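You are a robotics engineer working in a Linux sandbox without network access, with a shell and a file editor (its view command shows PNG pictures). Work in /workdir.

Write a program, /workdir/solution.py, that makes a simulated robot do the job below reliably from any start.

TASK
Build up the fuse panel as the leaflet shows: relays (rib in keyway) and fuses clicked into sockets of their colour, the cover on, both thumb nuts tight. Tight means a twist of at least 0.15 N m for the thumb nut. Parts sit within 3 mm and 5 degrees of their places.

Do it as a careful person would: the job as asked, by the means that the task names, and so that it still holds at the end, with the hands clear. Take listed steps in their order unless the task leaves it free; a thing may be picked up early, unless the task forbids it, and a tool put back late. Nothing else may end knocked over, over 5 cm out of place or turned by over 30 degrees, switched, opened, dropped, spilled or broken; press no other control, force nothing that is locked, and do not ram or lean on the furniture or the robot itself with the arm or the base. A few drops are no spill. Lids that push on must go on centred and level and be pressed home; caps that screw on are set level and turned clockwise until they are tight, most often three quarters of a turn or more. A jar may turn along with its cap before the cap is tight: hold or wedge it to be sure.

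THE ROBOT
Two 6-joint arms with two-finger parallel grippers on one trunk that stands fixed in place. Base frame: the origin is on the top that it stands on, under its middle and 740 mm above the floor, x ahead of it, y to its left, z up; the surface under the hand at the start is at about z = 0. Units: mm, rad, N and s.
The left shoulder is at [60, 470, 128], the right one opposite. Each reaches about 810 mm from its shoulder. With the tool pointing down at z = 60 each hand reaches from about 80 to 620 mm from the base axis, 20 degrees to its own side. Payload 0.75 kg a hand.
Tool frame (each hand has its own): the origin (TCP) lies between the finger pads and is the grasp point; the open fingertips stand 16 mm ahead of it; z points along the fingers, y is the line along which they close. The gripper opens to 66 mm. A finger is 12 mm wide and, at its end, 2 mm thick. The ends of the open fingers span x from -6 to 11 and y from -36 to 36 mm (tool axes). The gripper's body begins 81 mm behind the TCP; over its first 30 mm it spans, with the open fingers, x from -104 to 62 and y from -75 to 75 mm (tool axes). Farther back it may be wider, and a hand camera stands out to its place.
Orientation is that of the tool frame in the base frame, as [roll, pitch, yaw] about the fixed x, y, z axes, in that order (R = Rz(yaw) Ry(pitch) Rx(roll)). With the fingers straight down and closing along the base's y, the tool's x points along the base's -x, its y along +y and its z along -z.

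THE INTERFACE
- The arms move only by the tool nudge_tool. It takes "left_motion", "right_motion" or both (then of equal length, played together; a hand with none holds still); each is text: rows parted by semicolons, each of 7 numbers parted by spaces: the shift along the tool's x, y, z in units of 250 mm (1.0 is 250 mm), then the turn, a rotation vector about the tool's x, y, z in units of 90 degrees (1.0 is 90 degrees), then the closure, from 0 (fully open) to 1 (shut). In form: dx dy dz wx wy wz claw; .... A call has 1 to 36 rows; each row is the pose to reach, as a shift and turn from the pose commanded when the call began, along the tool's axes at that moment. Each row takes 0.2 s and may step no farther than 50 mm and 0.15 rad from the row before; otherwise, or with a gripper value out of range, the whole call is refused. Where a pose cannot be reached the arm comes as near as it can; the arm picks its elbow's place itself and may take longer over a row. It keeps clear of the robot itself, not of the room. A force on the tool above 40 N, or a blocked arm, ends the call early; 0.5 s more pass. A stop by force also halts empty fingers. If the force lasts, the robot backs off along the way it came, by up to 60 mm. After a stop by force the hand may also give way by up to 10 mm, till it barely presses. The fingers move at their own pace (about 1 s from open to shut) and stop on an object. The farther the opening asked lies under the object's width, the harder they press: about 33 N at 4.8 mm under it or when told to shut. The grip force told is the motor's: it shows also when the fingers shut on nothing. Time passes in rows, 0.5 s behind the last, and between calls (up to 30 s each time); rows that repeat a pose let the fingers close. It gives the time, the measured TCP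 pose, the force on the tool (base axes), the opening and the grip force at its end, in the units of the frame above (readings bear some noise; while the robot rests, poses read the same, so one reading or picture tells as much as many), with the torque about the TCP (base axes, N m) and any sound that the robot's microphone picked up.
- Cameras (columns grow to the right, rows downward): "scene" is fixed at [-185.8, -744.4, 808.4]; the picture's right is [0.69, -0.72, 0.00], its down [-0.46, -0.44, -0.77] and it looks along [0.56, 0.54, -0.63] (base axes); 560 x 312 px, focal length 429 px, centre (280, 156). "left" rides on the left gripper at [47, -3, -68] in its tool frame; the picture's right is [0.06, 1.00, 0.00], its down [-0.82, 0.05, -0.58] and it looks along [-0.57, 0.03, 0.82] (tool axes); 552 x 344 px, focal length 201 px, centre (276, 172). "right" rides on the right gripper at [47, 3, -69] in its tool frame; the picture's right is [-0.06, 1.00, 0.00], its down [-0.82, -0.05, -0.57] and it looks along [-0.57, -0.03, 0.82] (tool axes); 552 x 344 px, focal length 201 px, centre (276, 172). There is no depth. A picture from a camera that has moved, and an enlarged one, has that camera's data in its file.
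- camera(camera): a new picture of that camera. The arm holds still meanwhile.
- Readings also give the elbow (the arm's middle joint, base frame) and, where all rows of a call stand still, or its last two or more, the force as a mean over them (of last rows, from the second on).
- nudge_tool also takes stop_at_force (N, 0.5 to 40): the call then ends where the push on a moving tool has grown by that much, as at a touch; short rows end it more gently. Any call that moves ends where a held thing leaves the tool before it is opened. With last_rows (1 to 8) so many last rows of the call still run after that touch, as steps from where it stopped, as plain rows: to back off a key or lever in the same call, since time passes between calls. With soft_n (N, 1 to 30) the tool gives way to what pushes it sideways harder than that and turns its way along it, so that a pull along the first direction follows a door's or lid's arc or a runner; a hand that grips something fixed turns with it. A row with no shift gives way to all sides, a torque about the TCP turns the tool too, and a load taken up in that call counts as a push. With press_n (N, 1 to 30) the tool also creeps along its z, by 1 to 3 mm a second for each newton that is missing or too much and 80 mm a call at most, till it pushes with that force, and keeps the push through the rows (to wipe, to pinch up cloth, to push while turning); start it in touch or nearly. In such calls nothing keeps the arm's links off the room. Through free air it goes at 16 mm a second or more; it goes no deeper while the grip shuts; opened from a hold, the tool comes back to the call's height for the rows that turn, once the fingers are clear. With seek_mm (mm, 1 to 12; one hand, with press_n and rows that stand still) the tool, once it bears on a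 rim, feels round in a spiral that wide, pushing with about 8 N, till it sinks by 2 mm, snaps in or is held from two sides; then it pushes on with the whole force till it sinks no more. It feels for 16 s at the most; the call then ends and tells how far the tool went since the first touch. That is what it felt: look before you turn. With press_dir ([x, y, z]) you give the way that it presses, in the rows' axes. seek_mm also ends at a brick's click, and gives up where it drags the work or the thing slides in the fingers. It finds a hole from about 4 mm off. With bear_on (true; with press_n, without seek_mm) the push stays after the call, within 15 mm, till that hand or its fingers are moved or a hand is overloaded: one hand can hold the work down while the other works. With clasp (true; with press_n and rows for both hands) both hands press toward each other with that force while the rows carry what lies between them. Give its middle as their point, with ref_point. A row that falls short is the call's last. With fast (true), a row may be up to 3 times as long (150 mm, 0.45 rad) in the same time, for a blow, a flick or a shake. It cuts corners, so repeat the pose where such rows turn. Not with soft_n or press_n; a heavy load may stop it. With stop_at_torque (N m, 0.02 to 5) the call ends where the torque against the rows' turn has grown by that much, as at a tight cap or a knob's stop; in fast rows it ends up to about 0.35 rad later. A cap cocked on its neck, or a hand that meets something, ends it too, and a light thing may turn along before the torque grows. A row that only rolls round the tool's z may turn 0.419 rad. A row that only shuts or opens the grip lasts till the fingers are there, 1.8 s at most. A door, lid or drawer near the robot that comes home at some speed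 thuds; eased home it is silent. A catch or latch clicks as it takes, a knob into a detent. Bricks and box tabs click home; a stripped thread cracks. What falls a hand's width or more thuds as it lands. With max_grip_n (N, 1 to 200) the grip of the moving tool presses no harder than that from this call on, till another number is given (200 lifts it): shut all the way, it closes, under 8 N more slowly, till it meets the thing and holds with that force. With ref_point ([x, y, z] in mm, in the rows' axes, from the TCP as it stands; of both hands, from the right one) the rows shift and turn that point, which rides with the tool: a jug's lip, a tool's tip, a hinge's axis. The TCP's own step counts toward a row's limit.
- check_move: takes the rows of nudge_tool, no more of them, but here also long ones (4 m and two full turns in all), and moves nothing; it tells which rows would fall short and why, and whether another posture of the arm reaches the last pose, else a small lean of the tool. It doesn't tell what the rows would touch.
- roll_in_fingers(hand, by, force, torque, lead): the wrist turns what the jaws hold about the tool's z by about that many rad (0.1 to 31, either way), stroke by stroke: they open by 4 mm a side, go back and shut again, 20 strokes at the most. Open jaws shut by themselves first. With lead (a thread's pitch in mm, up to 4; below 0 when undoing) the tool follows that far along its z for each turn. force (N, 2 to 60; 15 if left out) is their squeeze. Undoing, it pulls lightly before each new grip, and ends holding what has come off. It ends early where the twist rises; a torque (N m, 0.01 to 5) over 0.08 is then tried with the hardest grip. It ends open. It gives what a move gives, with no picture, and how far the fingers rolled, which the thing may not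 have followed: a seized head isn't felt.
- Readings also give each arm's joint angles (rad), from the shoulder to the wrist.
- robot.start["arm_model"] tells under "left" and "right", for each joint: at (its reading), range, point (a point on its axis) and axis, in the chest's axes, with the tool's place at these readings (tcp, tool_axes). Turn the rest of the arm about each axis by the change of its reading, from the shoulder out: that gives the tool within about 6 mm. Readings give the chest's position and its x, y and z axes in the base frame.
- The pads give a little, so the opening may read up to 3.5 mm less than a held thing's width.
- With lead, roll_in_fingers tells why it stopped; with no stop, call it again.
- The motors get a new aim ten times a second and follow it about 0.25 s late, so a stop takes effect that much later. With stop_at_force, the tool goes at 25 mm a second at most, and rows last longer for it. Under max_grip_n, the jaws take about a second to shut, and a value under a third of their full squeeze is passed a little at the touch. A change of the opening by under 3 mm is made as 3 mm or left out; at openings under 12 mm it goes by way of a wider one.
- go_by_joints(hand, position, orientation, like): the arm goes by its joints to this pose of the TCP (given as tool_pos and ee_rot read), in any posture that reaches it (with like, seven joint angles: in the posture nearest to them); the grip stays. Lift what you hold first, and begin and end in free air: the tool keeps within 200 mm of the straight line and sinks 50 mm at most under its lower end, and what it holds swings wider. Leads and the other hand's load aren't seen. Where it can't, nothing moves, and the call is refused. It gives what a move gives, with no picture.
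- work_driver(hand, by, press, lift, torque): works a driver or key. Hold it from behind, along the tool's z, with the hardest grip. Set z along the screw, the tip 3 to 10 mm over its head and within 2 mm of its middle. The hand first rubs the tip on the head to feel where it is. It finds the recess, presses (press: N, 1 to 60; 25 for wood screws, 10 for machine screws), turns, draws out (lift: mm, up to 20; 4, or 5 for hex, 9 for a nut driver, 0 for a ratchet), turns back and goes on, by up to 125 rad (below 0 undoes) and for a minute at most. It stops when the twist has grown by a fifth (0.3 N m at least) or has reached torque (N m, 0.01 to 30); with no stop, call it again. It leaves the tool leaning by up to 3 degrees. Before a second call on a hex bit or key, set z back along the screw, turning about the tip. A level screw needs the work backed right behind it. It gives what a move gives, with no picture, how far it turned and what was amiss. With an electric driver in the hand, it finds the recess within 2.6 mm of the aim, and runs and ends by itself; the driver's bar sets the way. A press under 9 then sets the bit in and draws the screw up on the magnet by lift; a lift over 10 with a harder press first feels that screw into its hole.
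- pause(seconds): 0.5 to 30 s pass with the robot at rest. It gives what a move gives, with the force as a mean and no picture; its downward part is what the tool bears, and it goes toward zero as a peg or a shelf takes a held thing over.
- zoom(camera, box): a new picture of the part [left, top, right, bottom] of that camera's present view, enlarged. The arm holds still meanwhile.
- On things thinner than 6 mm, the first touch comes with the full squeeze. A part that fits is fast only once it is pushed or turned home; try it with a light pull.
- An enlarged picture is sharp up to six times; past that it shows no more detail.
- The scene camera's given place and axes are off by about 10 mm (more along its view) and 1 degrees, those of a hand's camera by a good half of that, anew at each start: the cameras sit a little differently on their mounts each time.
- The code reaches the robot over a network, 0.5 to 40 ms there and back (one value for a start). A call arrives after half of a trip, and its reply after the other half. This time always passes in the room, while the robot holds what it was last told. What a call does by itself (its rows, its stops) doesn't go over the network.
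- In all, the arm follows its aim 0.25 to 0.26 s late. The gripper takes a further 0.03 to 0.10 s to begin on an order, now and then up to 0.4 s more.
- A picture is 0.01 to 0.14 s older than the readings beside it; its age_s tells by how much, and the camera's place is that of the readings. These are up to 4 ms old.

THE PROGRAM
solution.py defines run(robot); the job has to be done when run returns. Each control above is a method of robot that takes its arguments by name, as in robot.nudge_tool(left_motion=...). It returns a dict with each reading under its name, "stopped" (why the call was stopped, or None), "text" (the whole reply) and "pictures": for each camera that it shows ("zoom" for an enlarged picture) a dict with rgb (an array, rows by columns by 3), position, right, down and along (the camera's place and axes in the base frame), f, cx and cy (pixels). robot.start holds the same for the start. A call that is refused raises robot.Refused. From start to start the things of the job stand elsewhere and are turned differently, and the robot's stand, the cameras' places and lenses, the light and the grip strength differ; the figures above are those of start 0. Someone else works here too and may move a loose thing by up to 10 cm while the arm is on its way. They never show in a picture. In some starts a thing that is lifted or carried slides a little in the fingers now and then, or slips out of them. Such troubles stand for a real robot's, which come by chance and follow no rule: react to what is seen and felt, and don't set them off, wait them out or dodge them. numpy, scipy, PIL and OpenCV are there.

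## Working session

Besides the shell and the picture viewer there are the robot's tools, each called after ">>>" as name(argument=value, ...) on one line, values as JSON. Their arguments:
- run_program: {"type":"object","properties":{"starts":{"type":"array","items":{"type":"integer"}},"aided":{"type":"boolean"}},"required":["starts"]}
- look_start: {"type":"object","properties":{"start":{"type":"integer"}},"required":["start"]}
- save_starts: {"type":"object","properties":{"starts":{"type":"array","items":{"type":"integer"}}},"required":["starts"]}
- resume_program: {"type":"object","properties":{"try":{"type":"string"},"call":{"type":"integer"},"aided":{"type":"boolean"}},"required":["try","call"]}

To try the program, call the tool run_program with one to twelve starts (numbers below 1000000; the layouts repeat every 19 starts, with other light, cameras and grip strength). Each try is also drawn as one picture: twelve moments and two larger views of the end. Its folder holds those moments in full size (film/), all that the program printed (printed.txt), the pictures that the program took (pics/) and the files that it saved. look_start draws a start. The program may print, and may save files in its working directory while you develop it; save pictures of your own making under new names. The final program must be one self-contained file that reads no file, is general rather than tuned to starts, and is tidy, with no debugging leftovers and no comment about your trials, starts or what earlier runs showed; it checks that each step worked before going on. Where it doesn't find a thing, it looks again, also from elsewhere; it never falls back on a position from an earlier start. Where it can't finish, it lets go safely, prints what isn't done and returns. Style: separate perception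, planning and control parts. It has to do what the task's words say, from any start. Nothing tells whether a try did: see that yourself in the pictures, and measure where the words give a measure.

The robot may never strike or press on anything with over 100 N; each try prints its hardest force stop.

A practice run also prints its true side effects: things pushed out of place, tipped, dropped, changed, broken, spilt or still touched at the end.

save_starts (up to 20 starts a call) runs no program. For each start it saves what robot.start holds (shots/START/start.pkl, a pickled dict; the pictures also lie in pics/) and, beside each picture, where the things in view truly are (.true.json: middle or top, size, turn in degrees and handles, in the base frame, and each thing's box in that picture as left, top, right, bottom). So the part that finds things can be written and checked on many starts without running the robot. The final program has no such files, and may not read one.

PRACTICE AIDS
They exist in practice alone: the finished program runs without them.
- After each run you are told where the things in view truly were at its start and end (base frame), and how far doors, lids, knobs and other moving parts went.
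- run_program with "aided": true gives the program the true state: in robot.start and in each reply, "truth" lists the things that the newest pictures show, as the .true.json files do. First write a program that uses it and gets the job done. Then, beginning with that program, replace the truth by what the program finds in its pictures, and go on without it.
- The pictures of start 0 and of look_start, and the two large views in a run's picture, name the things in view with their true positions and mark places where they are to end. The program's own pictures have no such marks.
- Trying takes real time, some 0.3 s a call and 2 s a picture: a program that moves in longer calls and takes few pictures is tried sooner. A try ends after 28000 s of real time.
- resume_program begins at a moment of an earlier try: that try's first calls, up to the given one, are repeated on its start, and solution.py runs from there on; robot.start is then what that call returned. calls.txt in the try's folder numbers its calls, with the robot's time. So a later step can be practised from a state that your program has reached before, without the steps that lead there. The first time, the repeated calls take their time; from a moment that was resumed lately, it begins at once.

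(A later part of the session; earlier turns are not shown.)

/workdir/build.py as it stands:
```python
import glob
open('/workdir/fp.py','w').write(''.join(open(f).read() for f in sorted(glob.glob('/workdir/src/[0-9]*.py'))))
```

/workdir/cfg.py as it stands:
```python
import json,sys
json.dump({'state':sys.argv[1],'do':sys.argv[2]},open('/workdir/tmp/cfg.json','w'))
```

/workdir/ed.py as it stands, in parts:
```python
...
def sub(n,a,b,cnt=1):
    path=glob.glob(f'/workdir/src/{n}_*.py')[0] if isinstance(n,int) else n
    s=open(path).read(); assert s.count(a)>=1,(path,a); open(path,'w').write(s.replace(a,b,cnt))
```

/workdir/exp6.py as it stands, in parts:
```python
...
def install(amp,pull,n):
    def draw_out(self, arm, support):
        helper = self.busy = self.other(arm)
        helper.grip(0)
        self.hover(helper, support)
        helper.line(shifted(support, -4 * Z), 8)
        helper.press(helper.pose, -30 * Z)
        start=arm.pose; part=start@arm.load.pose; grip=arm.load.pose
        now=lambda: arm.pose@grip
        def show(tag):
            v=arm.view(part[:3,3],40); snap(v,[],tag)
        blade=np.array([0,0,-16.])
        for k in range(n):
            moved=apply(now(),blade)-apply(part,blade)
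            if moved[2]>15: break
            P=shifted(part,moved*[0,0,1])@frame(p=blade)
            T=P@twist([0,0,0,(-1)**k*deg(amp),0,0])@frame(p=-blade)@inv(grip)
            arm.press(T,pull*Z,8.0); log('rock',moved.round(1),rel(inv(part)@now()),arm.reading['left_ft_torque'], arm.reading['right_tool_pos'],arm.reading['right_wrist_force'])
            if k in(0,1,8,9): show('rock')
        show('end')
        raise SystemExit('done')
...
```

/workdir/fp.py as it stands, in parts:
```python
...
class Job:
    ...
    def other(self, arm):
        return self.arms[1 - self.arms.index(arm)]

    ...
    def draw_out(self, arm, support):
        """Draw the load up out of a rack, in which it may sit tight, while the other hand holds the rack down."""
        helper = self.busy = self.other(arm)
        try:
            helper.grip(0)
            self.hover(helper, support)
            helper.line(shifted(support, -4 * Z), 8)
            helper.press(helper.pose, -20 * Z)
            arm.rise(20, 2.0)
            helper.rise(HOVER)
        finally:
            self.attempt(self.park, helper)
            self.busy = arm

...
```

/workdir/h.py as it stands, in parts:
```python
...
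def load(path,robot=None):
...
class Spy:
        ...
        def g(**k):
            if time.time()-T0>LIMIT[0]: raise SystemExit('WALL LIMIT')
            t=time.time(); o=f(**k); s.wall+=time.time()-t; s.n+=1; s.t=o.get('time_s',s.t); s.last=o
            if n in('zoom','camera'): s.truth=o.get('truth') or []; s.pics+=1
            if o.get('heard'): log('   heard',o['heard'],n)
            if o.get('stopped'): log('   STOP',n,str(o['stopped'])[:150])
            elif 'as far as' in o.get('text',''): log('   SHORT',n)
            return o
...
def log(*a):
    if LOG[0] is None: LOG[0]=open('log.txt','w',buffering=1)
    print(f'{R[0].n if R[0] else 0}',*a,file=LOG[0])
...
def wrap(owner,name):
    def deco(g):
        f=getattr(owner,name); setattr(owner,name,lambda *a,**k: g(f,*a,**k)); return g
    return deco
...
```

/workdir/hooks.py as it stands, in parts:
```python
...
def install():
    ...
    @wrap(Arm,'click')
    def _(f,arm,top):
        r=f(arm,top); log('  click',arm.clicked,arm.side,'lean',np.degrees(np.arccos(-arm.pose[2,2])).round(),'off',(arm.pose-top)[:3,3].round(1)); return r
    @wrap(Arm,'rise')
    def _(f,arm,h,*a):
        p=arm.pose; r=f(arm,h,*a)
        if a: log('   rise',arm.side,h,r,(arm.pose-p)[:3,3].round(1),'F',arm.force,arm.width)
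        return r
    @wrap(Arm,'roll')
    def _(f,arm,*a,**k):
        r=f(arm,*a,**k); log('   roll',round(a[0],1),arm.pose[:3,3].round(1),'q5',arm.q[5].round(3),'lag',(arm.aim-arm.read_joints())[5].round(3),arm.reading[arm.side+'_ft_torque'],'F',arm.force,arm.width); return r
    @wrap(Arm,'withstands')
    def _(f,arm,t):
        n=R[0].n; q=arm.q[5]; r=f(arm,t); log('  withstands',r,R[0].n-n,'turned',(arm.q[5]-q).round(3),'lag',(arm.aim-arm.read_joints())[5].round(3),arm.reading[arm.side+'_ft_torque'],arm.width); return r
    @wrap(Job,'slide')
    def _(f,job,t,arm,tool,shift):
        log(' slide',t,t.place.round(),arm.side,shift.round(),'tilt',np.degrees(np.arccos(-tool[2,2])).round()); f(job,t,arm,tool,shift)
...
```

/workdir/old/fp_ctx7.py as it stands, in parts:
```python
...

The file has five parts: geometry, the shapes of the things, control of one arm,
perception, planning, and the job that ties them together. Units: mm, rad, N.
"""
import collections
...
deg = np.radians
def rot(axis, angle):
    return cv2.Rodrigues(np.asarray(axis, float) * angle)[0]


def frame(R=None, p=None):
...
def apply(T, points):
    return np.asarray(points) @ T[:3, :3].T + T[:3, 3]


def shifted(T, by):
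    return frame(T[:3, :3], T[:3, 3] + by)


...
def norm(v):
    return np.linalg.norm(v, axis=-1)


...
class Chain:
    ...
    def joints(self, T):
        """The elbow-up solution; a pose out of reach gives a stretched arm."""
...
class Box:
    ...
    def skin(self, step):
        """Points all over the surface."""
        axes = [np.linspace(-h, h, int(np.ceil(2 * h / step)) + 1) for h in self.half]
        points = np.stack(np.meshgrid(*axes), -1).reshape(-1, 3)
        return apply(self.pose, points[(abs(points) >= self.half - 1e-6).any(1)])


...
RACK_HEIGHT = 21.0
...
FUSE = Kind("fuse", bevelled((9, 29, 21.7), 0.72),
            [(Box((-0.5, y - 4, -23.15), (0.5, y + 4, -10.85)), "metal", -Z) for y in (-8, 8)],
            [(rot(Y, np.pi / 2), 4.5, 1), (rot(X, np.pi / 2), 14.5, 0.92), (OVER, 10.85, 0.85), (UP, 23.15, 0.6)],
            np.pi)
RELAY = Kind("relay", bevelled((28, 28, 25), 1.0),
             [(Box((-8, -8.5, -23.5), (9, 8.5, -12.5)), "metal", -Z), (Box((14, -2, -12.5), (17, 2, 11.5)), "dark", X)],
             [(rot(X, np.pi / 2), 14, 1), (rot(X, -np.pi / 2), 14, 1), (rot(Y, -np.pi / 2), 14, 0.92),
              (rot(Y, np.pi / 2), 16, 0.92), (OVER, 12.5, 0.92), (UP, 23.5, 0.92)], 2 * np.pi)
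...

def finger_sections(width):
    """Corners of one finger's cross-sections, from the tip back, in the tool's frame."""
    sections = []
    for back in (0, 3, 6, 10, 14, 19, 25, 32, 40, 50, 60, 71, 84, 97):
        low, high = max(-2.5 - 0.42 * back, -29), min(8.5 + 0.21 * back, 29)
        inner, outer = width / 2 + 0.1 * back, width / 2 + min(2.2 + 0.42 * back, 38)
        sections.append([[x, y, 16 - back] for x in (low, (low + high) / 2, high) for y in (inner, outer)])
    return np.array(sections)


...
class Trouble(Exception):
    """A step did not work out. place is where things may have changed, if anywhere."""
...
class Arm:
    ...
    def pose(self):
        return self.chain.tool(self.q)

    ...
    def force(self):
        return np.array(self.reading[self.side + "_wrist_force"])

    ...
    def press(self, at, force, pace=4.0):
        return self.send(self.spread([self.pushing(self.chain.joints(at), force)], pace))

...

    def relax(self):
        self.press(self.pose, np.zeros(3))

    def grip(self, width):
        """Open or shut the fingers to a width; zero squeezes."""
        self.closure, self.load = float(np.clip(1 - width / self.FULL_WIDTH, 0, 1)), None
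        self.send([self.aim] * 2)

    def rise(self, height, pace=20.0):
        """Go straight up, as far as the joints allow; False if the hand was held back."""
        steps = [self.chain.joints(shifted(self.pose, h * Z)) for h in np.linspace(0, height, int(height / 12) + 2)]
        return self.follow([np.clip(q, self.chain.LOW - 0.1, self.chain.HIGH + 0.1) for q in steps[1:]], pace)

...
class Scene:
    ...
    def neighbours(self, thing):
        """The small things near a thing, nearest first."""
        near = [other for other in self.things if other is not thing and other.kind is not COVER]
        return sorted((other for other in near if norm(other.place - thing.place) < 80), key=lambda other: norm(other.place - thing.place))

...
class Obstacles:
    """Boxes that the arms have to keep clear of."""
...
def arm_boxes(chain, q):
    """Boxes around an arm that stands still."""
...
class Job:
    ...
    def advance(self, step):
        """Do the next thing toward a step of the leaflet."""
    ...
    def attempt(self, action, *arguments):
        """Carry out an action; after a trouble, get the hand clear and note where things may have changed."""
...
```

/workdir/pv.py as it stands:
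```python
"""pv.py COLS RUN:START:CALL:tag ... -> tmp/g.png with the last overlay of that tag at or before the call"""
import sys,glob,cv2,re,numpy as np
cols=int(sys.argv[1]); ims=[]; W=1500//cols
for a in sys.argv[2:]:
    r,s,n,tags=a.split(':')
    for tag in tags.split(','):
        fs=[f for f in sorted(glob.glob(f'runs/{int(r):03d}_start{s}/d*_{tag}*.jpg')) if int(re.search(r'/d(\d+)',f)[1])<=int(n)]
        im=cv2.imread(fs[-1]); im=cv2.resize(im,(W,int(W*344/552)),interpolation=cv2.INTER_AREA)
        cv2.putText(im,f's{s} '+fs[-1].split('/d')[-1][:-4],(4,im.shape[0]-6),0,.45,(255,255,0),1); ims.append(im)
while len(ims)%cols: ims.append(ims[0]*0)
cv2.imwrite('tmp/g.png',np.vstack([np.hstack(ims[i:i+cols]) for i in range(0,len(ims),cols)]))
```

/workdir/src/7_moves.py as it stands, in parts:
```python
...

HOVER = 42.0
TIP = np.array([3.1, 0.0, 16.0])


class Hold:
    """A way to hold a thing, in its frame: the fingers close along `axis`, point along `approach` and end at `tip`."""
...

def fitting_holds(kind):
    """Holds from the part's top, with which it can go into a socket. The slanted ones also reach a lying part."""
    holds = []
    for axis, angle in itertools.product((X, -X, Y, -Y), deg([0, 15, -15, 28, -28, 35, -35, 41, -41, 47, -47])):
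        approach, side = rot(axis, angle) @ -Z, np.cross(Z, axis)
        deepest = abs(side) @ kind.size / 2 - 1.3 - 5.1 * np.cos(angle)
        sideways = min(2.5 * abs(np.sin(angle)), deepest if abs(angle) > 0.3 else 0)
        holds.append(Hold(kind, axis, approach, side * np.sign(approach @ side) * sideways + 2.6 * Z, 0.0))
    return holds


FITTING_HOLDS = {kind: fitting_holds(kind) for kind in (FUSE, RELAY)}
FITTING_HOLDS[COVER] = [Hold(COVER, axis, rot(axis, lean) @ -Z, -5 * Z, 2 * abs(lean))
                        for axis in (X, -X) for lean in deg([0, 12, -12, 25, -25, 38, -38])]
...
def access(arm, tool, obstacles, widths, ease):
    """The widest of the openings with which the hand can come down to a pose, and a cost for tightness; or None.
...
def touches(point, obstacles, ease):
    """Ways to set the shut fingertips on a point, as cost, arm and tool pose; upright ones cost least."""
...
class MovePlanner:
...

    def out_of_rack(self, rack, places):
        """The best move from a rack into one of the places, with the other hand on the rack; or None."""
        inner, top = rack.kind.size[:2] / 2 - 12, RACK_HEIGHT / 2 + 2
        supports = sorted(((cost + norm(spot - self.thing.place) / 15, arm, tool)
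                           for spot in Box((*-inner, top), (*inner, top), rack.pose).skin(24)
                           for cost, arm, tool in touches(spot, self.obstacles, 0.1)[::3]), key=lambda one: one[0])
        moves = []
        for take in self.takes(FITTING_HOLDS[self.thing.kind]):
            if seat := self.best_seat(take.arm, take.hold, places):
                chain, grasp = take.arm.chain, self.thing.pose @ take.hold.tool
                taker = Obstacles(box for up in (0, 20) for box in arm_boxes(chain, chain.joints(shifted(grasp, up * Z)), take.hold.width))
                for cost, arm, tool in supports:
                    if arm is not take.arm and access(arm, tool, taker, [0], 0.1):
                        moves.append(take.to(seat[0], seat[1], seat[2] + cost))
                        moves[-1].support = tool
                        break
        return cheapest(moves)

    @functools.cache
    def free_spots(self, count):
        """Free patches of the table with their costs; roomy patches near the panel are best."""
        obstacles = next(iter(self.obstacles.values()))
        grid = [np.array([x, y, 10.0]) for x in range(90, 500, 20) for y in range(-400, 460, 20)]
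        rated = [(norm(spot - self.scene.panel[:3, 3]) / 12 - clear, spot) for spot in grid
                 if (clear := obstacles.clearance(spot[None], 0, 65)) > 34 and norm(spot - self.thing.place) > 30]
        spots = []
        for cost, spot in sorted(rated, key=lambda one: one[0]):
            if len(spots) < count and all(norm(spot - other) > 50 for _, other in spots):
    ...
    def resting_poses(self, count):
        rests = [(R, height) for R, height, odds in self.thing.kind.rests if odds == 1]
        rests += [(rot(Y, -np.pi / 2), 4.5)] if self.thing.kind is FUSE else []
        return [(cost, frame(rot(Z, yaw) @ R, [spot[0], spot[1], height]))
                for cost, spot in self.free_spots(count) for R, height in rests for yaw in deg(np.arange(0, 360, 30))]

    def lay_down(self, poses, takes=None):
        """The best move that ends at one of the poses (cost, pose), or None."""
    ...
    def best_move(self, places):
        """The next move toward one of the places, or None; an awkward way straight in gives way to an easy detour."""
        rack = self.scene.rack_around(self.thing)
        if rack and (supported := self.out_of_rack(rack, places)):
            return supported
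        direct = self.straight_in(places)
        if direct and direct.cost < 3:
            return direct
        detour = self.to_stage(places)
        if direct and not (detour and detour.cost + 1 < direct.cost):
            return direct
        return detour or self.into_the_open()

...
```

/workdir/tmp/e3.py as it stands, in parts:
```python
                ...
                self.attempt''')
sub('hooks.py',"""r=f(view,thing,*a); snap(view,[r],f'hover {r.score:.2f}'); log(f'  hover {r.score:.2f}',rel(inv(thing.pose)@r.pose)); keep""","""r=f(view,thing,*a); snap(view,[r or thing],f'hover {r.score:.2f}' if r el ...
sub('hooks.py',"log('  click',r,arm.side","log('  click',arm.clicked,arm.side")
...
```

```bash
cd /workdir; grep -v press runs/039_start72/log.txt | cut -c1-230; ls runs/039_start72/*.jpg
```

```text
178 == advance sim 0 wall 98
178  take green fuse [248. 144.  32.] left cost 5.3 open 43 tilt 47 -> green fuse in row 2, place 6 from the right
178   support [213. 156.  38.] [ 0.23  0.39 -0.89]
182   hover 0.69 dz -0.0 [ 1.1  0.4 -0. ] [ 0.   0.  -0.7]
184    settle x1 [-0.1 -0.6 -1.1] F [-3.3  2.9  0.2]
190    settle x5 [ 0.2 -0.1  0.3] F [ 0.3 -1.3 -1.5]
191    shut 27.8
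192    shut 0.0
197    STOP nudge_tool stopped in row 4 (left hand): the held thing left the tool; the commanded pose is now the measured one
197   TROUBLE the green fuse slipped from the fingers [262.04 138.91  59.1 ]
198 == advance sim 282 wall 145
205   update 1.7s ['yef 0.91 [299 110   4]', 'grf 0.77 [247 143  32]'] missing []
205 == advance sim 295 wall 153
205  take green fuse [247. 143.  32.] left cost 5.2 open 43 tilt 36 -> green fuse in row 2, place 6 from the right
205   support [217. 151.  39.] [ 0.4   0.28 -0.87]
209   hover 0.72 dz -0.0 [ 0.2  0.3 -0. ] [0.  0.1 1.7]
213    settle x3 [ 0.9 -0.6 -0.4] F [-0.2 -0.7 -2.1]
220    settle x6 [-1.   0.4 -0.8] F [-1.2  1.6  0.9]
221    shut 27.8
222    shut 0.0
227    STOP nudge_tool stopped in row 3 (left hand): the held thing left the tool; the commanded pose is now the measured one
227   TROUBLE the green fuse slipped from the fingers [257.15 136.72  57.44]
228 == advance sim 347 wall 202
235   update 2.2s ['yef 0.92 [299 110   4]', 'grf 0.83 [247 142  32]'] missing []
235 == advance sim 358 wall 210
235  take green fuse [247. 142.  32.] left cost 5.2 open 43 tilt 36 -> green fuse in row 2, place 6 from the right
235   support [218. 150.  39.] [ 0.4   0.28 -0.87]
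239   hover 0.75 dz -0.0 [ 0.3  0.1 -0. ] [0.1 0.1 1.6]
240    settle x0 [ 0.2  0.  -0.6] F [ 0.6 -0.2  2.1]
244    settle x3 [ 0.1 -0.6 -0.1] F [ 0.8  0.4 -1.9]
245    shut 28.1
246    shut 0.0
251    STOP nudge_tool stopped in row 4 (left hand): the held thing left the tool; the commanded pose is now the measured one
251   TROUBLE the green fuse slipped from the fingers [259.55 135.5   60.08]
252 == advance sim 405 wall 257
259   update 2.7s ['yef 0.91 [299 110   4]', 'grf 0.86 [248 141  32]'] missing []
259 == advance sim 415 wall 266
259  take green fuse [248. 141.  32.] left cost 5.1 open 43 tilt 36 -> green fuse in row 2, place 6 from the right
259   support [213. 153.  38.] [ 0.39  0.23 -0.89]
263   hover 0.79 dz -0.0 [ 0.3 -0.  -0. ] [0.1 0.1 0.8]
265    settle x1 [ 0.3  0.1 -1.1] F [ 0.6 -0.4  0.1]
268    settle x2 [ 0.5  0.1 -0.9] F [ 1.  -1.1 -0.9]
269    shut 28.1
270    shut 0.0
275 rock [0. 0. 0.] [-0.5 -1.2  2.3] [13.4  0.1 -1.2] [-0.44, -0.25, 0.0] [232.8, 134.5, 29.7] [1.7, 9.9, 31.7]
277 rock [-0.5  2.5  2.7] [-0.5  4.6  5.8] [-13.3   1.   -0.6] [0.21, 0.12, -0.16] [232.7, 134.2, 29.5] [1.5, 8.8, 31.1]
279    STOP nudge_tool stopped in row 7 (left hand): the held thing left the tool; the commanded pose is now the measured one
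279   TROUBLE the green fuse slipped from the fingers [260.7  133.98  62.11]
280 == advance sim 466 wall 318
287   update 1.9s ['yef 0.91 [299 110   4]', 'grf 0.85 [247 143  32]'] missing []
287 == advance sim 479 wall 327
287  take green fuse [247. 143.  32.] left cost 5.0 open 43 tilt 36 -> green fuse in row 2, place 6 from the right
287   support [212. 152.  38.] [ 0.39  0.23 -0.89]
291   hover 0.80 dz 0.0 [-0.1  0.2 -0. ] [0.1 0.2 0.8]
293    settle x1 [ 0.4 -0.1 -1.1] F [-2.8  2.6  0.2]
297    settle x3 [0.1 0.3 0.1] F [-0.1 -0.1 -1.7]
298    shut 28.1
299    shut 0.0
304 rock [0. 0. 0.] [-0.5 -5.1 11.5] [12.5 -0.  -0.6] [-0.11, -0.17, 0.08] [232.4, 131.3, 29.4] [2.1, 7.8, 26.6]
306    STOP nudge_tool stopped in row 1 (left hand): the held thing left the tool; the commanded pose is now the measured one
306   TROUBLE the green fuse slipped from the fingers [257.18 131.03  62.1 ]
307 == advance sim 528 wall 381
314   update 2.8s ['yef 0.92 [299 110   4]', 'grf 0.88 [249 144  32]'] missing []
314 == advance sim 540 wall 391
314  take green fuse [249. 144.  32.] left cost 5.0 open 43 tilt 36 -> green fuse in row 2, place 6 from the right
314   support [213. 152.  38.] [ 0.39  0.23 -0.89]
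318   hover 0.84 dz -0.0 [ 0.1 -0.8 -0. ] [ 0.1  0.2 -0.3]
320    settle x1 [ 0.4 -0.5 -0.9] F [0.3 0.1 0.9]
322    settle x1 [ 0.2 -0.2 -0.2] F [ 0.5 -0.3  1.1]
323    shut 28.1
324    shut 0.0
329 rock [0. 0. 0.] [-2.3 -2.9  2.1] [13.5  0.2 -0.8] [-0.56, -0.39, 0.18] [232.3, 133.4, 30.4] [2.0, 9.4, 32.2]
331 rock [-2.3  0.8  2.5] [-1.5  2.5  3.7] [-14.1   0.9  -1. ] [0.03, 0.13, -0.19] [233.0, 132.7, 29.4] [1.5, 8.9, 29.3]
333 rock [-1.6 -1.5  4.2] [-2.9 -3.8  5.9] [13.2  0.3 -1.2] [-0.51, -0.29, 0.15] [231.7, 132.5, 30.3] [1.3, 6.8, 34.2]
334 rock [-2.8 -0.2  6.4] [-1.5  2.9  7.5] [-13.8   1.   -1.2] [0.08, 0.06, -0.25] [232.3, 132.0, 29.6] [1.0, 6.2, 30.3]
335    STOP nudge_tool stopped in row 7 (left hand): the held thing left the tool; the commanded pose is now the measured one
335   TROUBLE the green fuse slipped from the fingers [260.04 136.19  66.14]
336 == advance sim 595 wall 443
343   update 2.7s ['yef 0.90 [300 110   4]', 'grf 0.85 [247 140  32]'] missing []
343 == advance sim 608 wall 452
343  take green fuse [247. 140.  32.] left cost 5.0 open 43 tilt 36 -> green fuse in row 2, place 6 from the right
343   support [213. 150.  38.] [ 0.39  0.23 -0.89]
347   hover 0.83 dz -0.0 [-0.   0.1 -0. ] [ 0.   0.1 -0.4]
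351    settle x3 [-1.   0.9 -2.8] F [ 3.3 -3.4 -1.7]
353    settle x1 [ 0.1 -0.3  0.2] F [ 0.3 -0.9  1.6]
354    shut 27.8
355    shut 0.0
360 rock [0. 0. 0.] [-1.6 -2.3  1.1] [13.8 -0.  -0.4] [-0.53, -0.49, 0.26] [229.8, 131.2, 30.3] [2.5, 8.5, 32.2]
362 rock [-1.6  1.5  1.5] [-1.8  2.5  2.8] [-13.4   1.1  -0.6] [0.08, -0.01, -0.07] [230.1, 130.1, 29.6] [1.8, 4.6, 27.9]
364 rock [-2.  -1.2  3.3] [-4. -4.  5.] [13.9  0.4 -0.7] [-0.54, -0.32, 0.27] [227.9, 130.0, 30.6] [-1.2, 3.3, 35.6]
365 rock [-3.9 -0.1  5.5] [-2.8  2.1  4.9] [-13.5   0.8  -0.8] [0.0, -0.03, -0.11] [229.2, 129.4, 29.4] [1.1, 3.3, 31.3]
366 rock [-2.9 -1.6  5.4] [-5.  -4.8  6.8] [13.2 -0.  -1.2] [-0.47, -0.26, 0.11] [227.4, 129.5, 30.8] [-0.3, -0.3, 35.7]
367 rock [-4.8 -1.2  7.3] [-0.5  0.8 13.7] [-14.2   0.5  -0.2] [0.04, 0.04, -0.03] [228.6, 128.7, 29.5] [0.7, 2.6, 31.2]
368 rock [-0.4 -3.1 14.2] [-2.  -3.9 28.4] [13.1  0.4 -0.2] [-0.08, -0.06, 0.03] [228.6, 128.6, 29.5] [0.6, 3.5, 30.5]
runs/039_start72/d0182_hover.jpg
runs/039_start72/d0205_update.jpg
runs/039_start72/d0209_hover.jpg
runs/039_start72/d0235_update.jpg
runs/039_start72/d0239_hover.jpg
runs/039_start72/d0259_update.jpg
runs/039_start72/d0263_hover.jpg
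runs/039_start72/d0276_rock.jpg
runs/039_start72/d0278_rock.jpg
runs/039_start72/d0287_update.jpg
runs/039_start72/d0291_hover.jpg
runs/039_start72/d0305_rock.jpg
runs/039_start72/d0314_update.jpg
runs/039_start72/d0318_hover.jpg
runs/039_start72/d0330_rock.jpg
runs/039_start72/d0332_rock.jpg
runs/039_start72/d0343_update.jpg
runs/039_start72/d0347_hover.jpg
runs/039_start72/d0361_rock.jpg
runs/039_start72/d0363_rock.jpg
runs/039_start72/d0369_end.jpg
```

```bash
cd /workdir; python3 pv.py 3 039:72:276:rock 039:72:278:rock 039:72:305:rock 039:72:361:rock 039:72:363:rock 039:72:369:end
```

```text
(no output)
```

View /workdir/tmp/g.png

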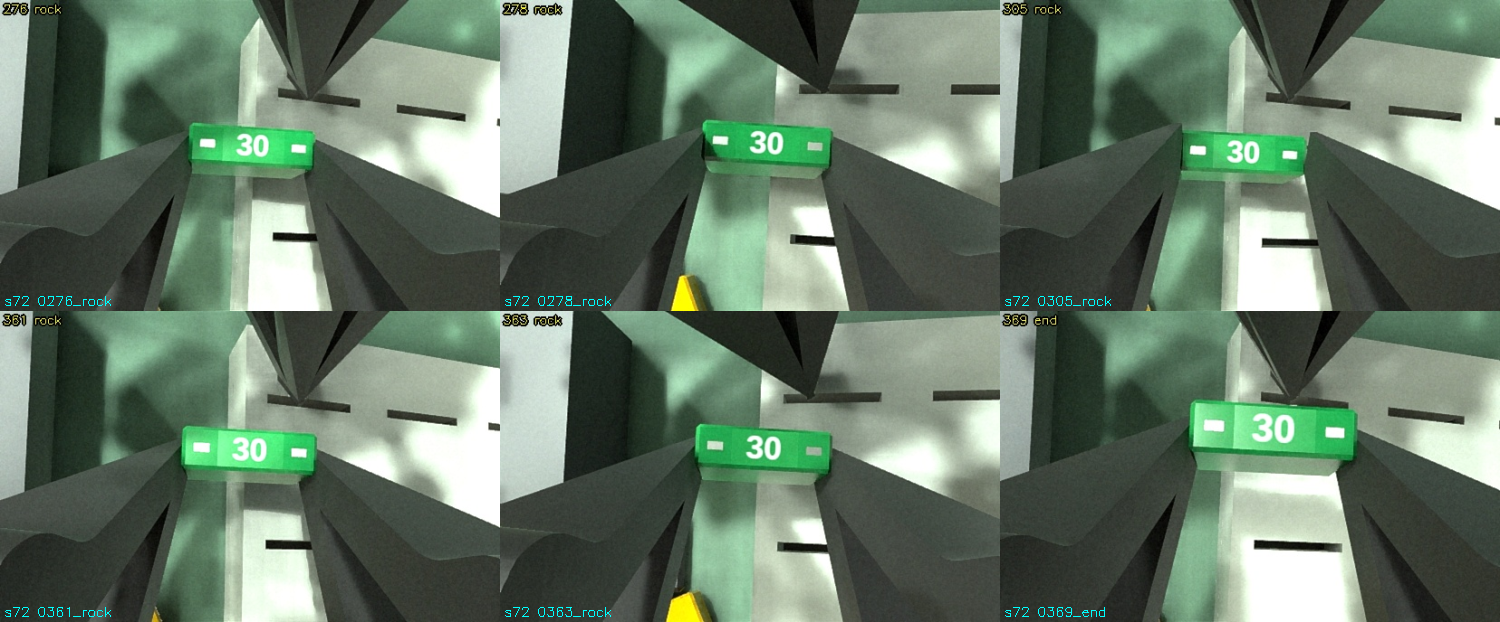

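```bash
cd /workdir; grep "press 11" runs/039_start72/log.txt | cut -c1-150; sed -n 1,143p src/6_planning.py; cat ed.py; cat t28.py
```

```text
275    press 11 z 43.3 moved [-0.5  2.5  2.7] F [ -2.8   3.2 -18.2] w 28.1
277    press 11 z 46.1 moved [-0.2  0.4  3.4] F [ 3.8 -0.8 -3.8] w 27.8
304    press 11 z 45.1 moved [-0.2 -1.  12.1] F [-1.3 -2.6 -2.8] w 27.8
329    press 11 z 43.4 moved [-2.3  0.9  2.5] F [ -4.5   2.2 -21. ] w 28.7
331    press 11 z 45.9 moved [-1.1 -1.7  1.5] F [ 4.9 -5.8 -7.7] w 27.8
333    press 11 z 47.6 moved [-2.8 -0.1  2.1] F [ -4.8   2.3 -19.9] w 28.4
334    press 11 z 49.7 moved [-1.1 -1.2  1.5] F [ 4.4 -3.5 -5.5] w 27.8
360    press 11 z 44.4 moved [-1.7  1.6  1.6] F [ -3.6   1.3 -21. ] w 28.1
362    press 11 z 45.9 moved [-1.4 -1.7  1.6] F [ 4.1 -4.  -7.8] w 27.8
364    press 11 z 47.6 moved [-3.8 -0.2  2.1] F [ -4.9   1.4 -21.1] w 28.1
365    press 11 z 49.8 moved [-2.4 -2.1 -0.2] F [ 4.4 -4.3 -9.6] w 28.1
366    press 11 z 49.7 moved [-4.9 -1.   2. ] F [ -4.3   0.2 -19.8] w 28.1
367    press 11 z 51.6 moved [-0.1 -3.   6.8] F [ 3.5 -2.2 -1.8] w 28.1
368    press 11 z 58.6 moved [-1.5  0.2 14.7] F [-3.1  3.4 -0.5] w 28.1


# ======================================================================================
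# Planning
# ======================================================================================

class Obstacles:
    """Boxes that the arms have to keep clear of."""

    def __init__(self, boxes):
        self.boxes = list(boxes)
        self.turns = np.array([box.pose[:3, :3] for box in self.boxes], np.float32)
        self.centres = np.array([box.pose[:3, 3] for box in self.boxes], np.float32)
        self.halves = np.array([box.half for box in self.boxes], np.float32)
        self.extents = np.einsum("bij,bj->bi", abs(self.turns), self.halves)

    def clearance(self, points, radii=0.0, limit=30.0):
        """The least distance from the balls to a box, at most limit; negative if they overlap."""
        reach = np.max(radii) + limit
        near = ((self.centres + self.extents > points.min(0) - reach)
                & (self.centres - self.extents < points.max(0) + reach)).all(1)
        if not near.any():
            return limit
        local = (points.astype(np.float32) - self.centres[near, None]) @ self.turns[near]
        beyond = abs(local) - self.halves[near, None]
        distance = norm(np.maximum(beyond, 0)) + np.minimum(beyond.max(2), 0)
        return min(float((distance - radii).min()), limit)


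def arm_balls(chain, q):
    """Balls that cover the forearm and the wrist."""
    points = chain.links(q)[0]
    return points[2] + np.linspace(0, 1, 8)[:, None] * (points[3] - points[2]), 45.0


def room(chain, q, obstacles, hand, limit=30.0):
    """Clearance of the hand (points and radii) and the forearm from the obstacles and the table."""
    points, radii = apply(chain.tool(q), hand[0]), hand[1]
    return min(obstacles.clearance(points, radii, limit), float((points[:, 2] - radii).min()) + 1.0,
               obstacles.clearance(*arm_balls(chain, q), limit))


def route(chain, start, goal, obstacles, hand):
    """Joint angles to pass through from start to goal, or None. Tight ends may stay as tight as they are."""
    ends = [(chain.tool(q)[:3, 3], room(chain, q, obstacles, hand) - 2) for q in (start, goal)]
    chance = np.random.default_rng(0)

    def free(a, b, wanted):
        count = int(np.sum(abs(b - a) * [650, 650, 500, 220, 220, 110]) / 25) + 1
        for k in sorted(range(1, count + 1), key=lambda k: -(k & -k)):
            q = a + (b - a) * k / count
            at = chain.tool(q)[:3, 3]
            needed = min(wanted, *(tight + 0.1 * max(norm(at - end) - 20, 0) for end, tight in ends))
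            if room(chain, q, obstacles, hand) < needed:
                return False
        return True

    def raised(q, height, stray):
        lifted = chain.joints(shifted(chain.tool(q), height * np.r_[stray * chance.uniform(-1, 1, 2), 1]))
        if chain.slack(lifted) > 0 and abs(lifted - q).max() < 1:
            return lifted
        bend = np.array([0, -1, stray * chance.uniform(0, 1), 0, 0, 0])
        return np.clip(q + bend * height / 450, chain.LOW, chain.HIGH)

    def level(a, b, stray):
        """Joint angles between a and b, with the wrist on a straight or bowed line."""
        first, last = (chain.links(q)[0][3] for q in (a, b))
        bow, pace, steps = stray * chance.uniform(-150, 150, 3) * [1, 1, 0], 3 ** (stray * chance.uniform(-1, 1)), []
        for share in (0.25, 0.5, 0.75):
            q, wrist = a + (b - a) * share ** pace, first + (last - first) * share + bow * np.sin(np.pi * share)
            points, _, tool = chain.links(q)
            moved = chain.joints(shifted(tool, wrist - points[3]))
            steps.append(moved if chain.slack(moved) > 0 and abs(moved - q).max() < 1.2 else q)
        return steps

    def paths():
        yield [goal]
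        for height, stray in itertools.product((50, 80, 120, 170, 230, 290), [0] + [0.4, 1] * 8):
            a, b = raised(start, height, stray), raised(goal, height, stray)
            yield [a, *level(a, b, stray), b, goal]
        for height in (30, 80, 160) * 25:
            a, b = raised(start, height, 0.8), raised(goal, height, 0.8)
            c, d = a + chance.uniform(0, 0.5) * (b - a), b + chance.uniform(0, 0.5) * (a - b)
            c[1:3] = d[1:3] = chance.uniform(-0.8, 0.1), chance.uniform(0.9, 1.9)
            yield [a, c, d, b, goal]

    for wanted in (22, 10, 4):
        for path in paths():
            if all(free(a, b, wanted) for a, b in zip([start] + path, path)):
                return path
    return None


def looking_at(arm, point, distance, heading, lean=0.0, aside=0.0):
    """The tool's pose that shows a point in the clear part of the picture, above the fingertips.

    With lean and aside zero the camera sees the point from straight above; heading turns the
    hand about the vertical.
    """
    R = rot(Z, heading) @ DOWN @ rot(X, aside) @ rot(Y, lean + deg(10))
    sight = np.array([-np.sin(deg(10)), 0, np.cos(deg(10))])
    return frame(R, np.asarray(point, float) - R @ (arm.mount[:3, 3] + distance * sight))


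def viewpoints(arm, point, distances, headings):
    """Reachable joint angles for a look at a point, those that look straightest down and are nearest first."""
    found, now = [], arm.q
    leans = deg([0, -15, 15, -30, 30, -45])
    for (rank, distance), heading, lean, aside in itertools.product(enumerate(distances), headings, leans, leans[:5]):
        q = arm.chain.joints(looking_at(arm, point, distance, heading, lean, aside))
        if arm.chain.slack(q) > 0.05:
            found.append((np.hypot(lean, aside) + 0.2 * rank + 0.04 * abs(q - now).sum(), q))
    return [q for _, q in sorted(found, key=lambda one: one[0])]


def arm_boxes(chain, q, width):
    """Boxes around an arm that stands still."""
    points, _, tool = chain.links(q)
    finger = finger_sections(width)
    pieces = [np.vstack([piece, piece * [1, -1, 1]]).reshape(-1, 3) for piece in (finger[:6], finger[5:9], finger[8:11], finger[10:])]
    boxes = [Box(piece.min(0) - 8, piece.max(0) + 8, tool) for piece in pieces + [box.corners() for box in HAND_BODY]]
    for a, b in ((points[0], points[2]), (points[2], points[3])):
        along = (b - a) / norm(b - a)
        across = rot(Z, q[0]) @ Y
        pose = frame(np.column_stack([np.cross(across, along), across, along]), a)
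        boxes.append(Box((-60, -50, -40), (60, 50, norm(b - a) + 40), pose))
    return boxes


def calibration_postures(arm, panel, obstacles, count=11):
    """Views of the panel's labels in postures that differ as much as possible."""
    chance, hand, found = np.random.default_rng(1), hand_points(66), []
    for _ in range(500):
        target = apply(panel, [-20, arm.sign * chance.uniform(-10, 50), 0])
        pose = looking_at(arm, target, chance.uniform(170, 300), chance.uniform(-np.pi, np.pi),
                          deg(chance.uniform(-35, 28)), deg(chance.uniform(-22, 22)))
        q = arm.chain.joints(pose)
        if arm.chain.slack(q) > 0.05 and room(arm.chain, q, obstacles, hand) >= 30:
            found.append((q * [2, 2, 2, 1, 1.5, 0.6], q))
    chosen = found[:1]
    while 0 < len(chosen) < min(count, len(found)):
        chosen.append(max(found, key=lambda one: min(norm(one[0] - other[0]) for other in chosen)))
    return [q for _, q in sorted(chosen, key=lambda one: one[0][5])]
import glob
def sub(n,a,b,cnt=1):
    path=glob.glob(f'/workdir/src/{n}_*.py')[0] if isinstance(n,int) else n
    s=open(path).read(); assert s.count(a)>=1,(path,a); open(path,'w').write(s.replace(a,b,cnt))
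from h import *
for f,k in (('runs/035_start53/state0568.pkl',1),('runs/035_start47/state0170.pkl',0)):
    job,n=load(f)
    class Got(Exception): pass
    def take(job,m): raise Got(m)
    Job.take=take; t=time.time()
    try: job.advance(job.scene.steps[k])
    except Got as g: m=g.args[0]
    print(m.thing,m.thing.place,m.arm.side,m.cost,time.time()-t); print(m.support); print(m.thing.pose@m.hold.tool)
```

```bash
cd /workdir; cp -r src old/src_ctx8; cat > tmp/e.py <<'EOF'
from ed import sub
sub(1,'''The file has five parts: geometry, the shapes of the things, control of one arm,
perception, planning, and the job that ties them together. Units: mm, rad, N.
''','''The file's parts are geometry, the shapes of the things, control of one arm, perception,
planning, and the job that ties them together. Units: mm, rad, N.
''')
sub(7,'''HOVER = 42.0
TIP = np.array([3.1, 0.0, 16.0])
''','''HOVER = 42.0
''')
sub(2,'''def finger_sections(width):''','''# The middle between the fingertips, in the tool's frame.
TIP = np.array([3.1, 0.0, 16.0])


def rocked(tool, way):
    """A tool pose tilted toward one finger or the other (way 1 or -1), about the blades of an upright part in it."""
    pivot = apply(tool, TIP) - 12 * Z
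    return frame(rot(np.cross(Z, tool[:3, 1]), way * deg(14)), pivot) @ shifted(tool, -pivot)


def finger_sections(width):''')
sub(3,'''    def relax(self):''','''    def work_loose(self):
        """Draw the load up with a light pull, rocking it if it sits tight; False if it does not come out."""
        start, tight = self.pose, False
        for stroke in range(30):
            risen = (apply(self.pose, TIP) - apply(start, TIP))[2]
            if risen > 26:
                return True
            self.press(rocked(shifted(start, risen * Z), tight * (-1) ** stroke), 11 * Z, 8.0)
            tight |= self.force[2] < -6
        return False

    def relax(self):''')
sub(7,'''def fitting_holds(kind):
    """Holds from the part's top, with which it can go into a socket. The slanted ones also reach a lying part."""
    holds = []
    for axis, angle in itertools.product((X, -X, Y, -Y), deg([0, 15, -15, 28, -28, 35, -35, 41, -41, 47, -47])):
        approach, side = rot(axis, angle) @ -Z, np.cross(Z, axis)
        deepest = abs(side) @ kind.size / 2 - 1.3 - 5.1 * np.cos(angle)
        sideways = min(2.5 * abs(np.sin(angle)), deepest if abs(angle) > 0.3 else 0)
        holds.append(Hold(kind, axis, approach, side * np.sign(approach @ side) * sideways + 2.6 * Z, 0.0))
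    return holds


FITTING_HOLDS = {kind: fitting_holds(kind) for kind in (FUSE, RELAY)}
''','''def top_holds(kind, axes, leans, height):
    """Holds from the part's top, with the fingertips at a height in it. The slanted ones also reach a lying part."""
    holds = []
    for axis, way, lean in itertools.product(axes, (1, -1), sorted({*deg(leans), *-deg(leans)}, key=abs)):
        approach, side = rot(way * axis, lean) @ -Z, np.cross(Z, axis)
        deepest = abs(side) @ kind.size / 2 - 1.3 - 5.1 * np.cos(lean)
        sideways = min(2.5 * abs(np.sin(lean)), deepest if abs(lean) > 0.3 else 0)
        holds.append(Hold(kind, way * axis, approach, side * np.sign(approach @ side) * sideways + height * Z, 0.0))
    return holds


# Deep holds stand a hard pull; fitting holds leave room for the socket and the neighbours.
DEEP_HOLDS = {kind: top_holds(kind, [axis], [33, 40, 47], -4.5) for kind, axis in ((FUSE, Y), (RELAY, X))}
FITTING_HOLDS = {kind: top_holds(kind, [X, Y], [0, 15, 28, 35, 41, 47], 2.6) for kind in (FUSE, RELAY)}
''')
s=open('src/7_moves.py').read()
a=s.index('    def out_of_rack('); b=s.index('    @functools.cache\n    def free_spots')
s=s[:a]+'''    def out_of_rack(self, rack):
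        """The best move from a rack to a free spot, with the other hand on the rack; or None."""
        inner, top = rack.kind.size[:2] / 2 - 12, RACK_HEIGHT / 2 + 2
        supports = sorted(((cost + norm(spot - self.thing.place) / 15, arm, tool)
                           for spot in Box((*-inner, top), (*inner, top), rack.pose).skin(24)
                           for cost, arm, tool in touches(spot, self.obstacles, 0.1)[::3]), key=lambda one: one[0])
        takes = []
        for take in self.takes(DEEP_HOLDS[self.thing.kind]):
            chain, grasp = take.arm.chain, self.thing.pose @ take.hold.tool
            swept = [chain.joints(rocked(shifted(grasp, up * Z), way)) for up in (0, 25) for way in (-1, 1)]
            taker = Obstacles(box for q in swept for box in arm_boxes(chain, q, take.hold.width))
            for cost, arm, tool in supports:
                if arm is not take.arm and access(arm, tool, taker, [0], 0.1):
                    take.support, take.cost = tool, take.cost + cost
                    takes.append(take)
                    break
        return self.lay_down(self.resting_poses(24), takes) if takes else None

'''+s[b:]
s=s.replace('self.out_of_rack(rack, places)','self.out_of_rack(rack)')
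open('src/7_moves.py','w').write(s)
sub(8,'''            helper.press(helper.pose, -20 * Z)
            arm.rise(20, 2.0)
            helper.rise(HOVER)
        finally:
            self.attempt(self.park, helper)
''','''            helper.press(helper.pose, -30 * Z)
            if not arm.work_loose():
                raise Trouble(f"the {arm.load} is stuck in its rack", arm.pose[:3, 3])
        except Trouble:
            self.scene.failed_tools.append(grasp)
            arm.relax()
            arm.grip(45)
            raise
        finally:
            self.attempt(helper.rise, HOVER)
            self.attempt(self.park, helper)
''')
sub(8,'''        helper = self.busy = self.other(arm)
        try:''','''        helper = self.busy = self.other(arm)
        grasp = arm.pose
        try:''')
sub('hooks.py','''    @wrap(Arm,'roll')''','''    @wrap(Arm,'work_loose')
    def _(f,arm):
        r=f(arm); log('  work_loose',r); return r
    @wrap(Arm,'roll')''')
EOF
python3 tmp/e.py 2>&1 || (cd /workdir; PYTHONPATH=. python3 tmp/e.py); python3 build.py; export OMP_NUM_THREADS=1 OPENBLAS_NUM_THREADS=1
cat > t28.py <<'EOF'
from h import *
for f,k in (('runs/037_start72/state0178.pkl',1),('runs/035_start53/state0568.pkl',1),('runs/035_start47/state0170.pkl',0)):
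    job,n=load(f)
    class Got(Exception): pass
    def take(job,m): raise Got(m)
    Job.take=take; t=time.time()
    try: job.advance(job.scene.steps[k])
    except Got as g: m=g.args[0]
    T=m.thing.pose@m.hold.tool
    print(m.thing,m.thing.place,m.arm.side,m.cost,time.time()-t, 'tilt',np.degrees(np.arccos(-T[2,2]))); print(m.support); print(T, m.goal)
import importlib.util
sp=importlib.util.spec_from_file_location('o','old/fp_ctx7.py'); o=importlib.util.module_from_spec(sp); sp.loader.exec_module(o)
for a,b in ((FUSE,o.FUSE),(RELAY,o.RELAY)):
    print(len(FITTING_HOLDS[a]),len(o.FITTING_HOLDS[b]),max(min(abs(x.tool-y.tool).max() for y in FITTING_HOLDS[a]) for x in o.FITTING_HOLDS[b]))
EOF
python3 t28.py
```

```text
green fuse [248.17 143.98  31.84] left 4.815562950429187 12.837854862213135 tilt 47.00624093564865
[[  0.87  -0.45   0.23 212.51]
 [ -0.5   -0.77   0.39 156.13]
 [  0.    -0.45  -0.89  38.16]
 [  0.     0.     0.     1.  ]]
[[ -0.68  -0.02  -0.73 262.27]
 [ -0.01   1.    -0.01 144.27]
 [  0.73   0.    -0.68  35.98]
 [  0.     0.     0.     1.  ]] [[ -0.    1.    0.  430. ]
 [ -0.   -0.    1.   20. ]
 [  1.    0.    0.    4.5]
 [  0.    0.    0.    1. ]]
green fuse [248.18 143.32  31.84] left 4.964513460753812 12.649806022644043 tilt 40.00351289629175
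[[  0.77   0.5    0.39 213.05]
 [  0.45  -0.87   0.23 155.98]
 [  0.45   0.    -0.89  38.16]
 [  0.     0.     0.     1.  ]]
[[ -0.77  -0.01  -0.64 261.55]
 [ -0.01   1.    -0.01 143.43]
 [  0.64  -0.    -0.77  37.6 ]
 [  0.     0.     0.     1.  ]] [[ -0.    1.    0.  430. ]
 [ -0.   -0.    1.   20. ]
 [  1.    0.    0.    4.5]
 [  0.    0.    0.    1. ]]
purple relay [429.45 307.99  33.47] left 0.3956008240297676 6.044078350067139 tilt 15.033318186244509
None
[[  0.02   1.    -0.   427.97]
 [  0.97  -0.02  -0.26 309.17]
 [ -0.26  -0.    -0.97  52.33]
 [  0.     0.     0.     1.  ]] [[ -1.    -0.01   0.   314.06]
 [  0.01  -1.     0.   -49.3 ]
 [  0.     0.     1.    47.  ]
 [  0.     0.     0.     1.  ]]
44 44 0.0
44 44 0.0
```

```bash
cd /workdir; python3 cfg.py runs/037_start72/state0178.pkl 'job.scene.steps=job.scene.steps[:3]; fp.MOST_TROUBLES=7; job.build(); job.finish()'
```

```text
(no output)
```

>>> resume_program(try="037_start72", call=178)

```text
start 72: the program ran to its end; ended at 618 s after 189 calls; force stops 0; side effects: none; picture: runs/040_start72/film.png
truly, at the start (base frame, mm): panel cover middle [456.0, -461.0, 29.0], turned 26.0 degrees; blue relay middle [87.0, -35.0, 14.0], turned -137.0 degrees; white relay middle [414.0, 221.0, 14.0], turned 130.0 degrees; purple relay middle [248.0, 447.0, 14.0], turned -152.0 degrees; white relay middle [530.0, 200.0, 14.0], turned -15.0 degrees; blue relay middle [92.0, 331.0, 14.0], turned 162.0 degrees; green blade fuse middle [120.0, 186.0, 5.0], turned 33.0 degrees; yellow blade fuse middle [309.0, 109.0, 5.0], turned -65.0 degrees; red blade fuse middle [421.0, -114.0, 5.0], turned 146.0 degrees; yellow blade fuse middle [452.0, 92.0, 5.0], turned -105.0 degrees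; orange blade fuse middle [442.0, 162.0, 5.0], turned 15.0 degrees; blue blade fuse middle [47.0, 244.0, 5.0], turned -23.0 degrees; orange blade fuse middle [76.0, 39.0, 5.0], turned -16.0 degrees; blue blade fuse middle [181.0, -96.0, 5.0], turned 173.0 degrees; yellow blade fuse middle [156.0, 26.0, 5.0], turned 133.0 degrees; green blade fuse middle [253.0, 141.0, 25.0], turned 90.0 degrees
truly, at the end (base frame, mm): panel cover middle [456.0, -461.0, 29.0], turned 26.0 degrees; blue relay middle [87.0, -35.0, 14.0], turned -137.0 degrees; white relay middle [414.0, 221.0, 14.0], turned 130.0 degrees; purple relay middle [248.0, 447.0, 14.0], turned -152.0 degrees; white relay middle [530.0, 200.0, 14.0], turned -15.0 degrees; blue relay middle [92.0, 331.0, 14.0], turned 162.0 degrees; green blade fuse middle [120.0, 186.0, 5.0], turned 33.0 degrees; yellow blade fuse middle [309.0, 109.0, 5.0], turned -65.0 degrees; red blade fuse middle [421.0, -114.0, 5.0], turned 146.0 degrees; yellow blade fuse middle [452.0, 92.0, 5.0], turned -105.0 degrees; orange blade fuse middle [442.0, 162.0, 5.0], turned 15.0 degrees; blue blade fuse middle [47.0, 244.0, 5.0], turned -23.0 degrees; orange blade fuse middle [76.0, 39.0, 5.0], turned -16.0 degrees; blue blade fuse middle [181.0, -96.0, 5.0], turned 173.0 degrees; yellow blade fuse middle [156.0, 26.0, 5.0], turned 133.0 degrees; green blade fuse middle [264.0, 43.0, 38.0], turned 90.0 degrees
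Trouble: the green fuse slipped from the fingers.
Trouble: the green fuse slipped from the fingers.
Trouble: the green fuse slipped from the fingers.
Trouble: the green fuse does not lie as expected.
Trouble: the green fuse does not lie as expected.
Not done: cover; right thumb nut; left thumb nut.
calls 367 sim 618 wall 355 in calls 254 pics 16
```

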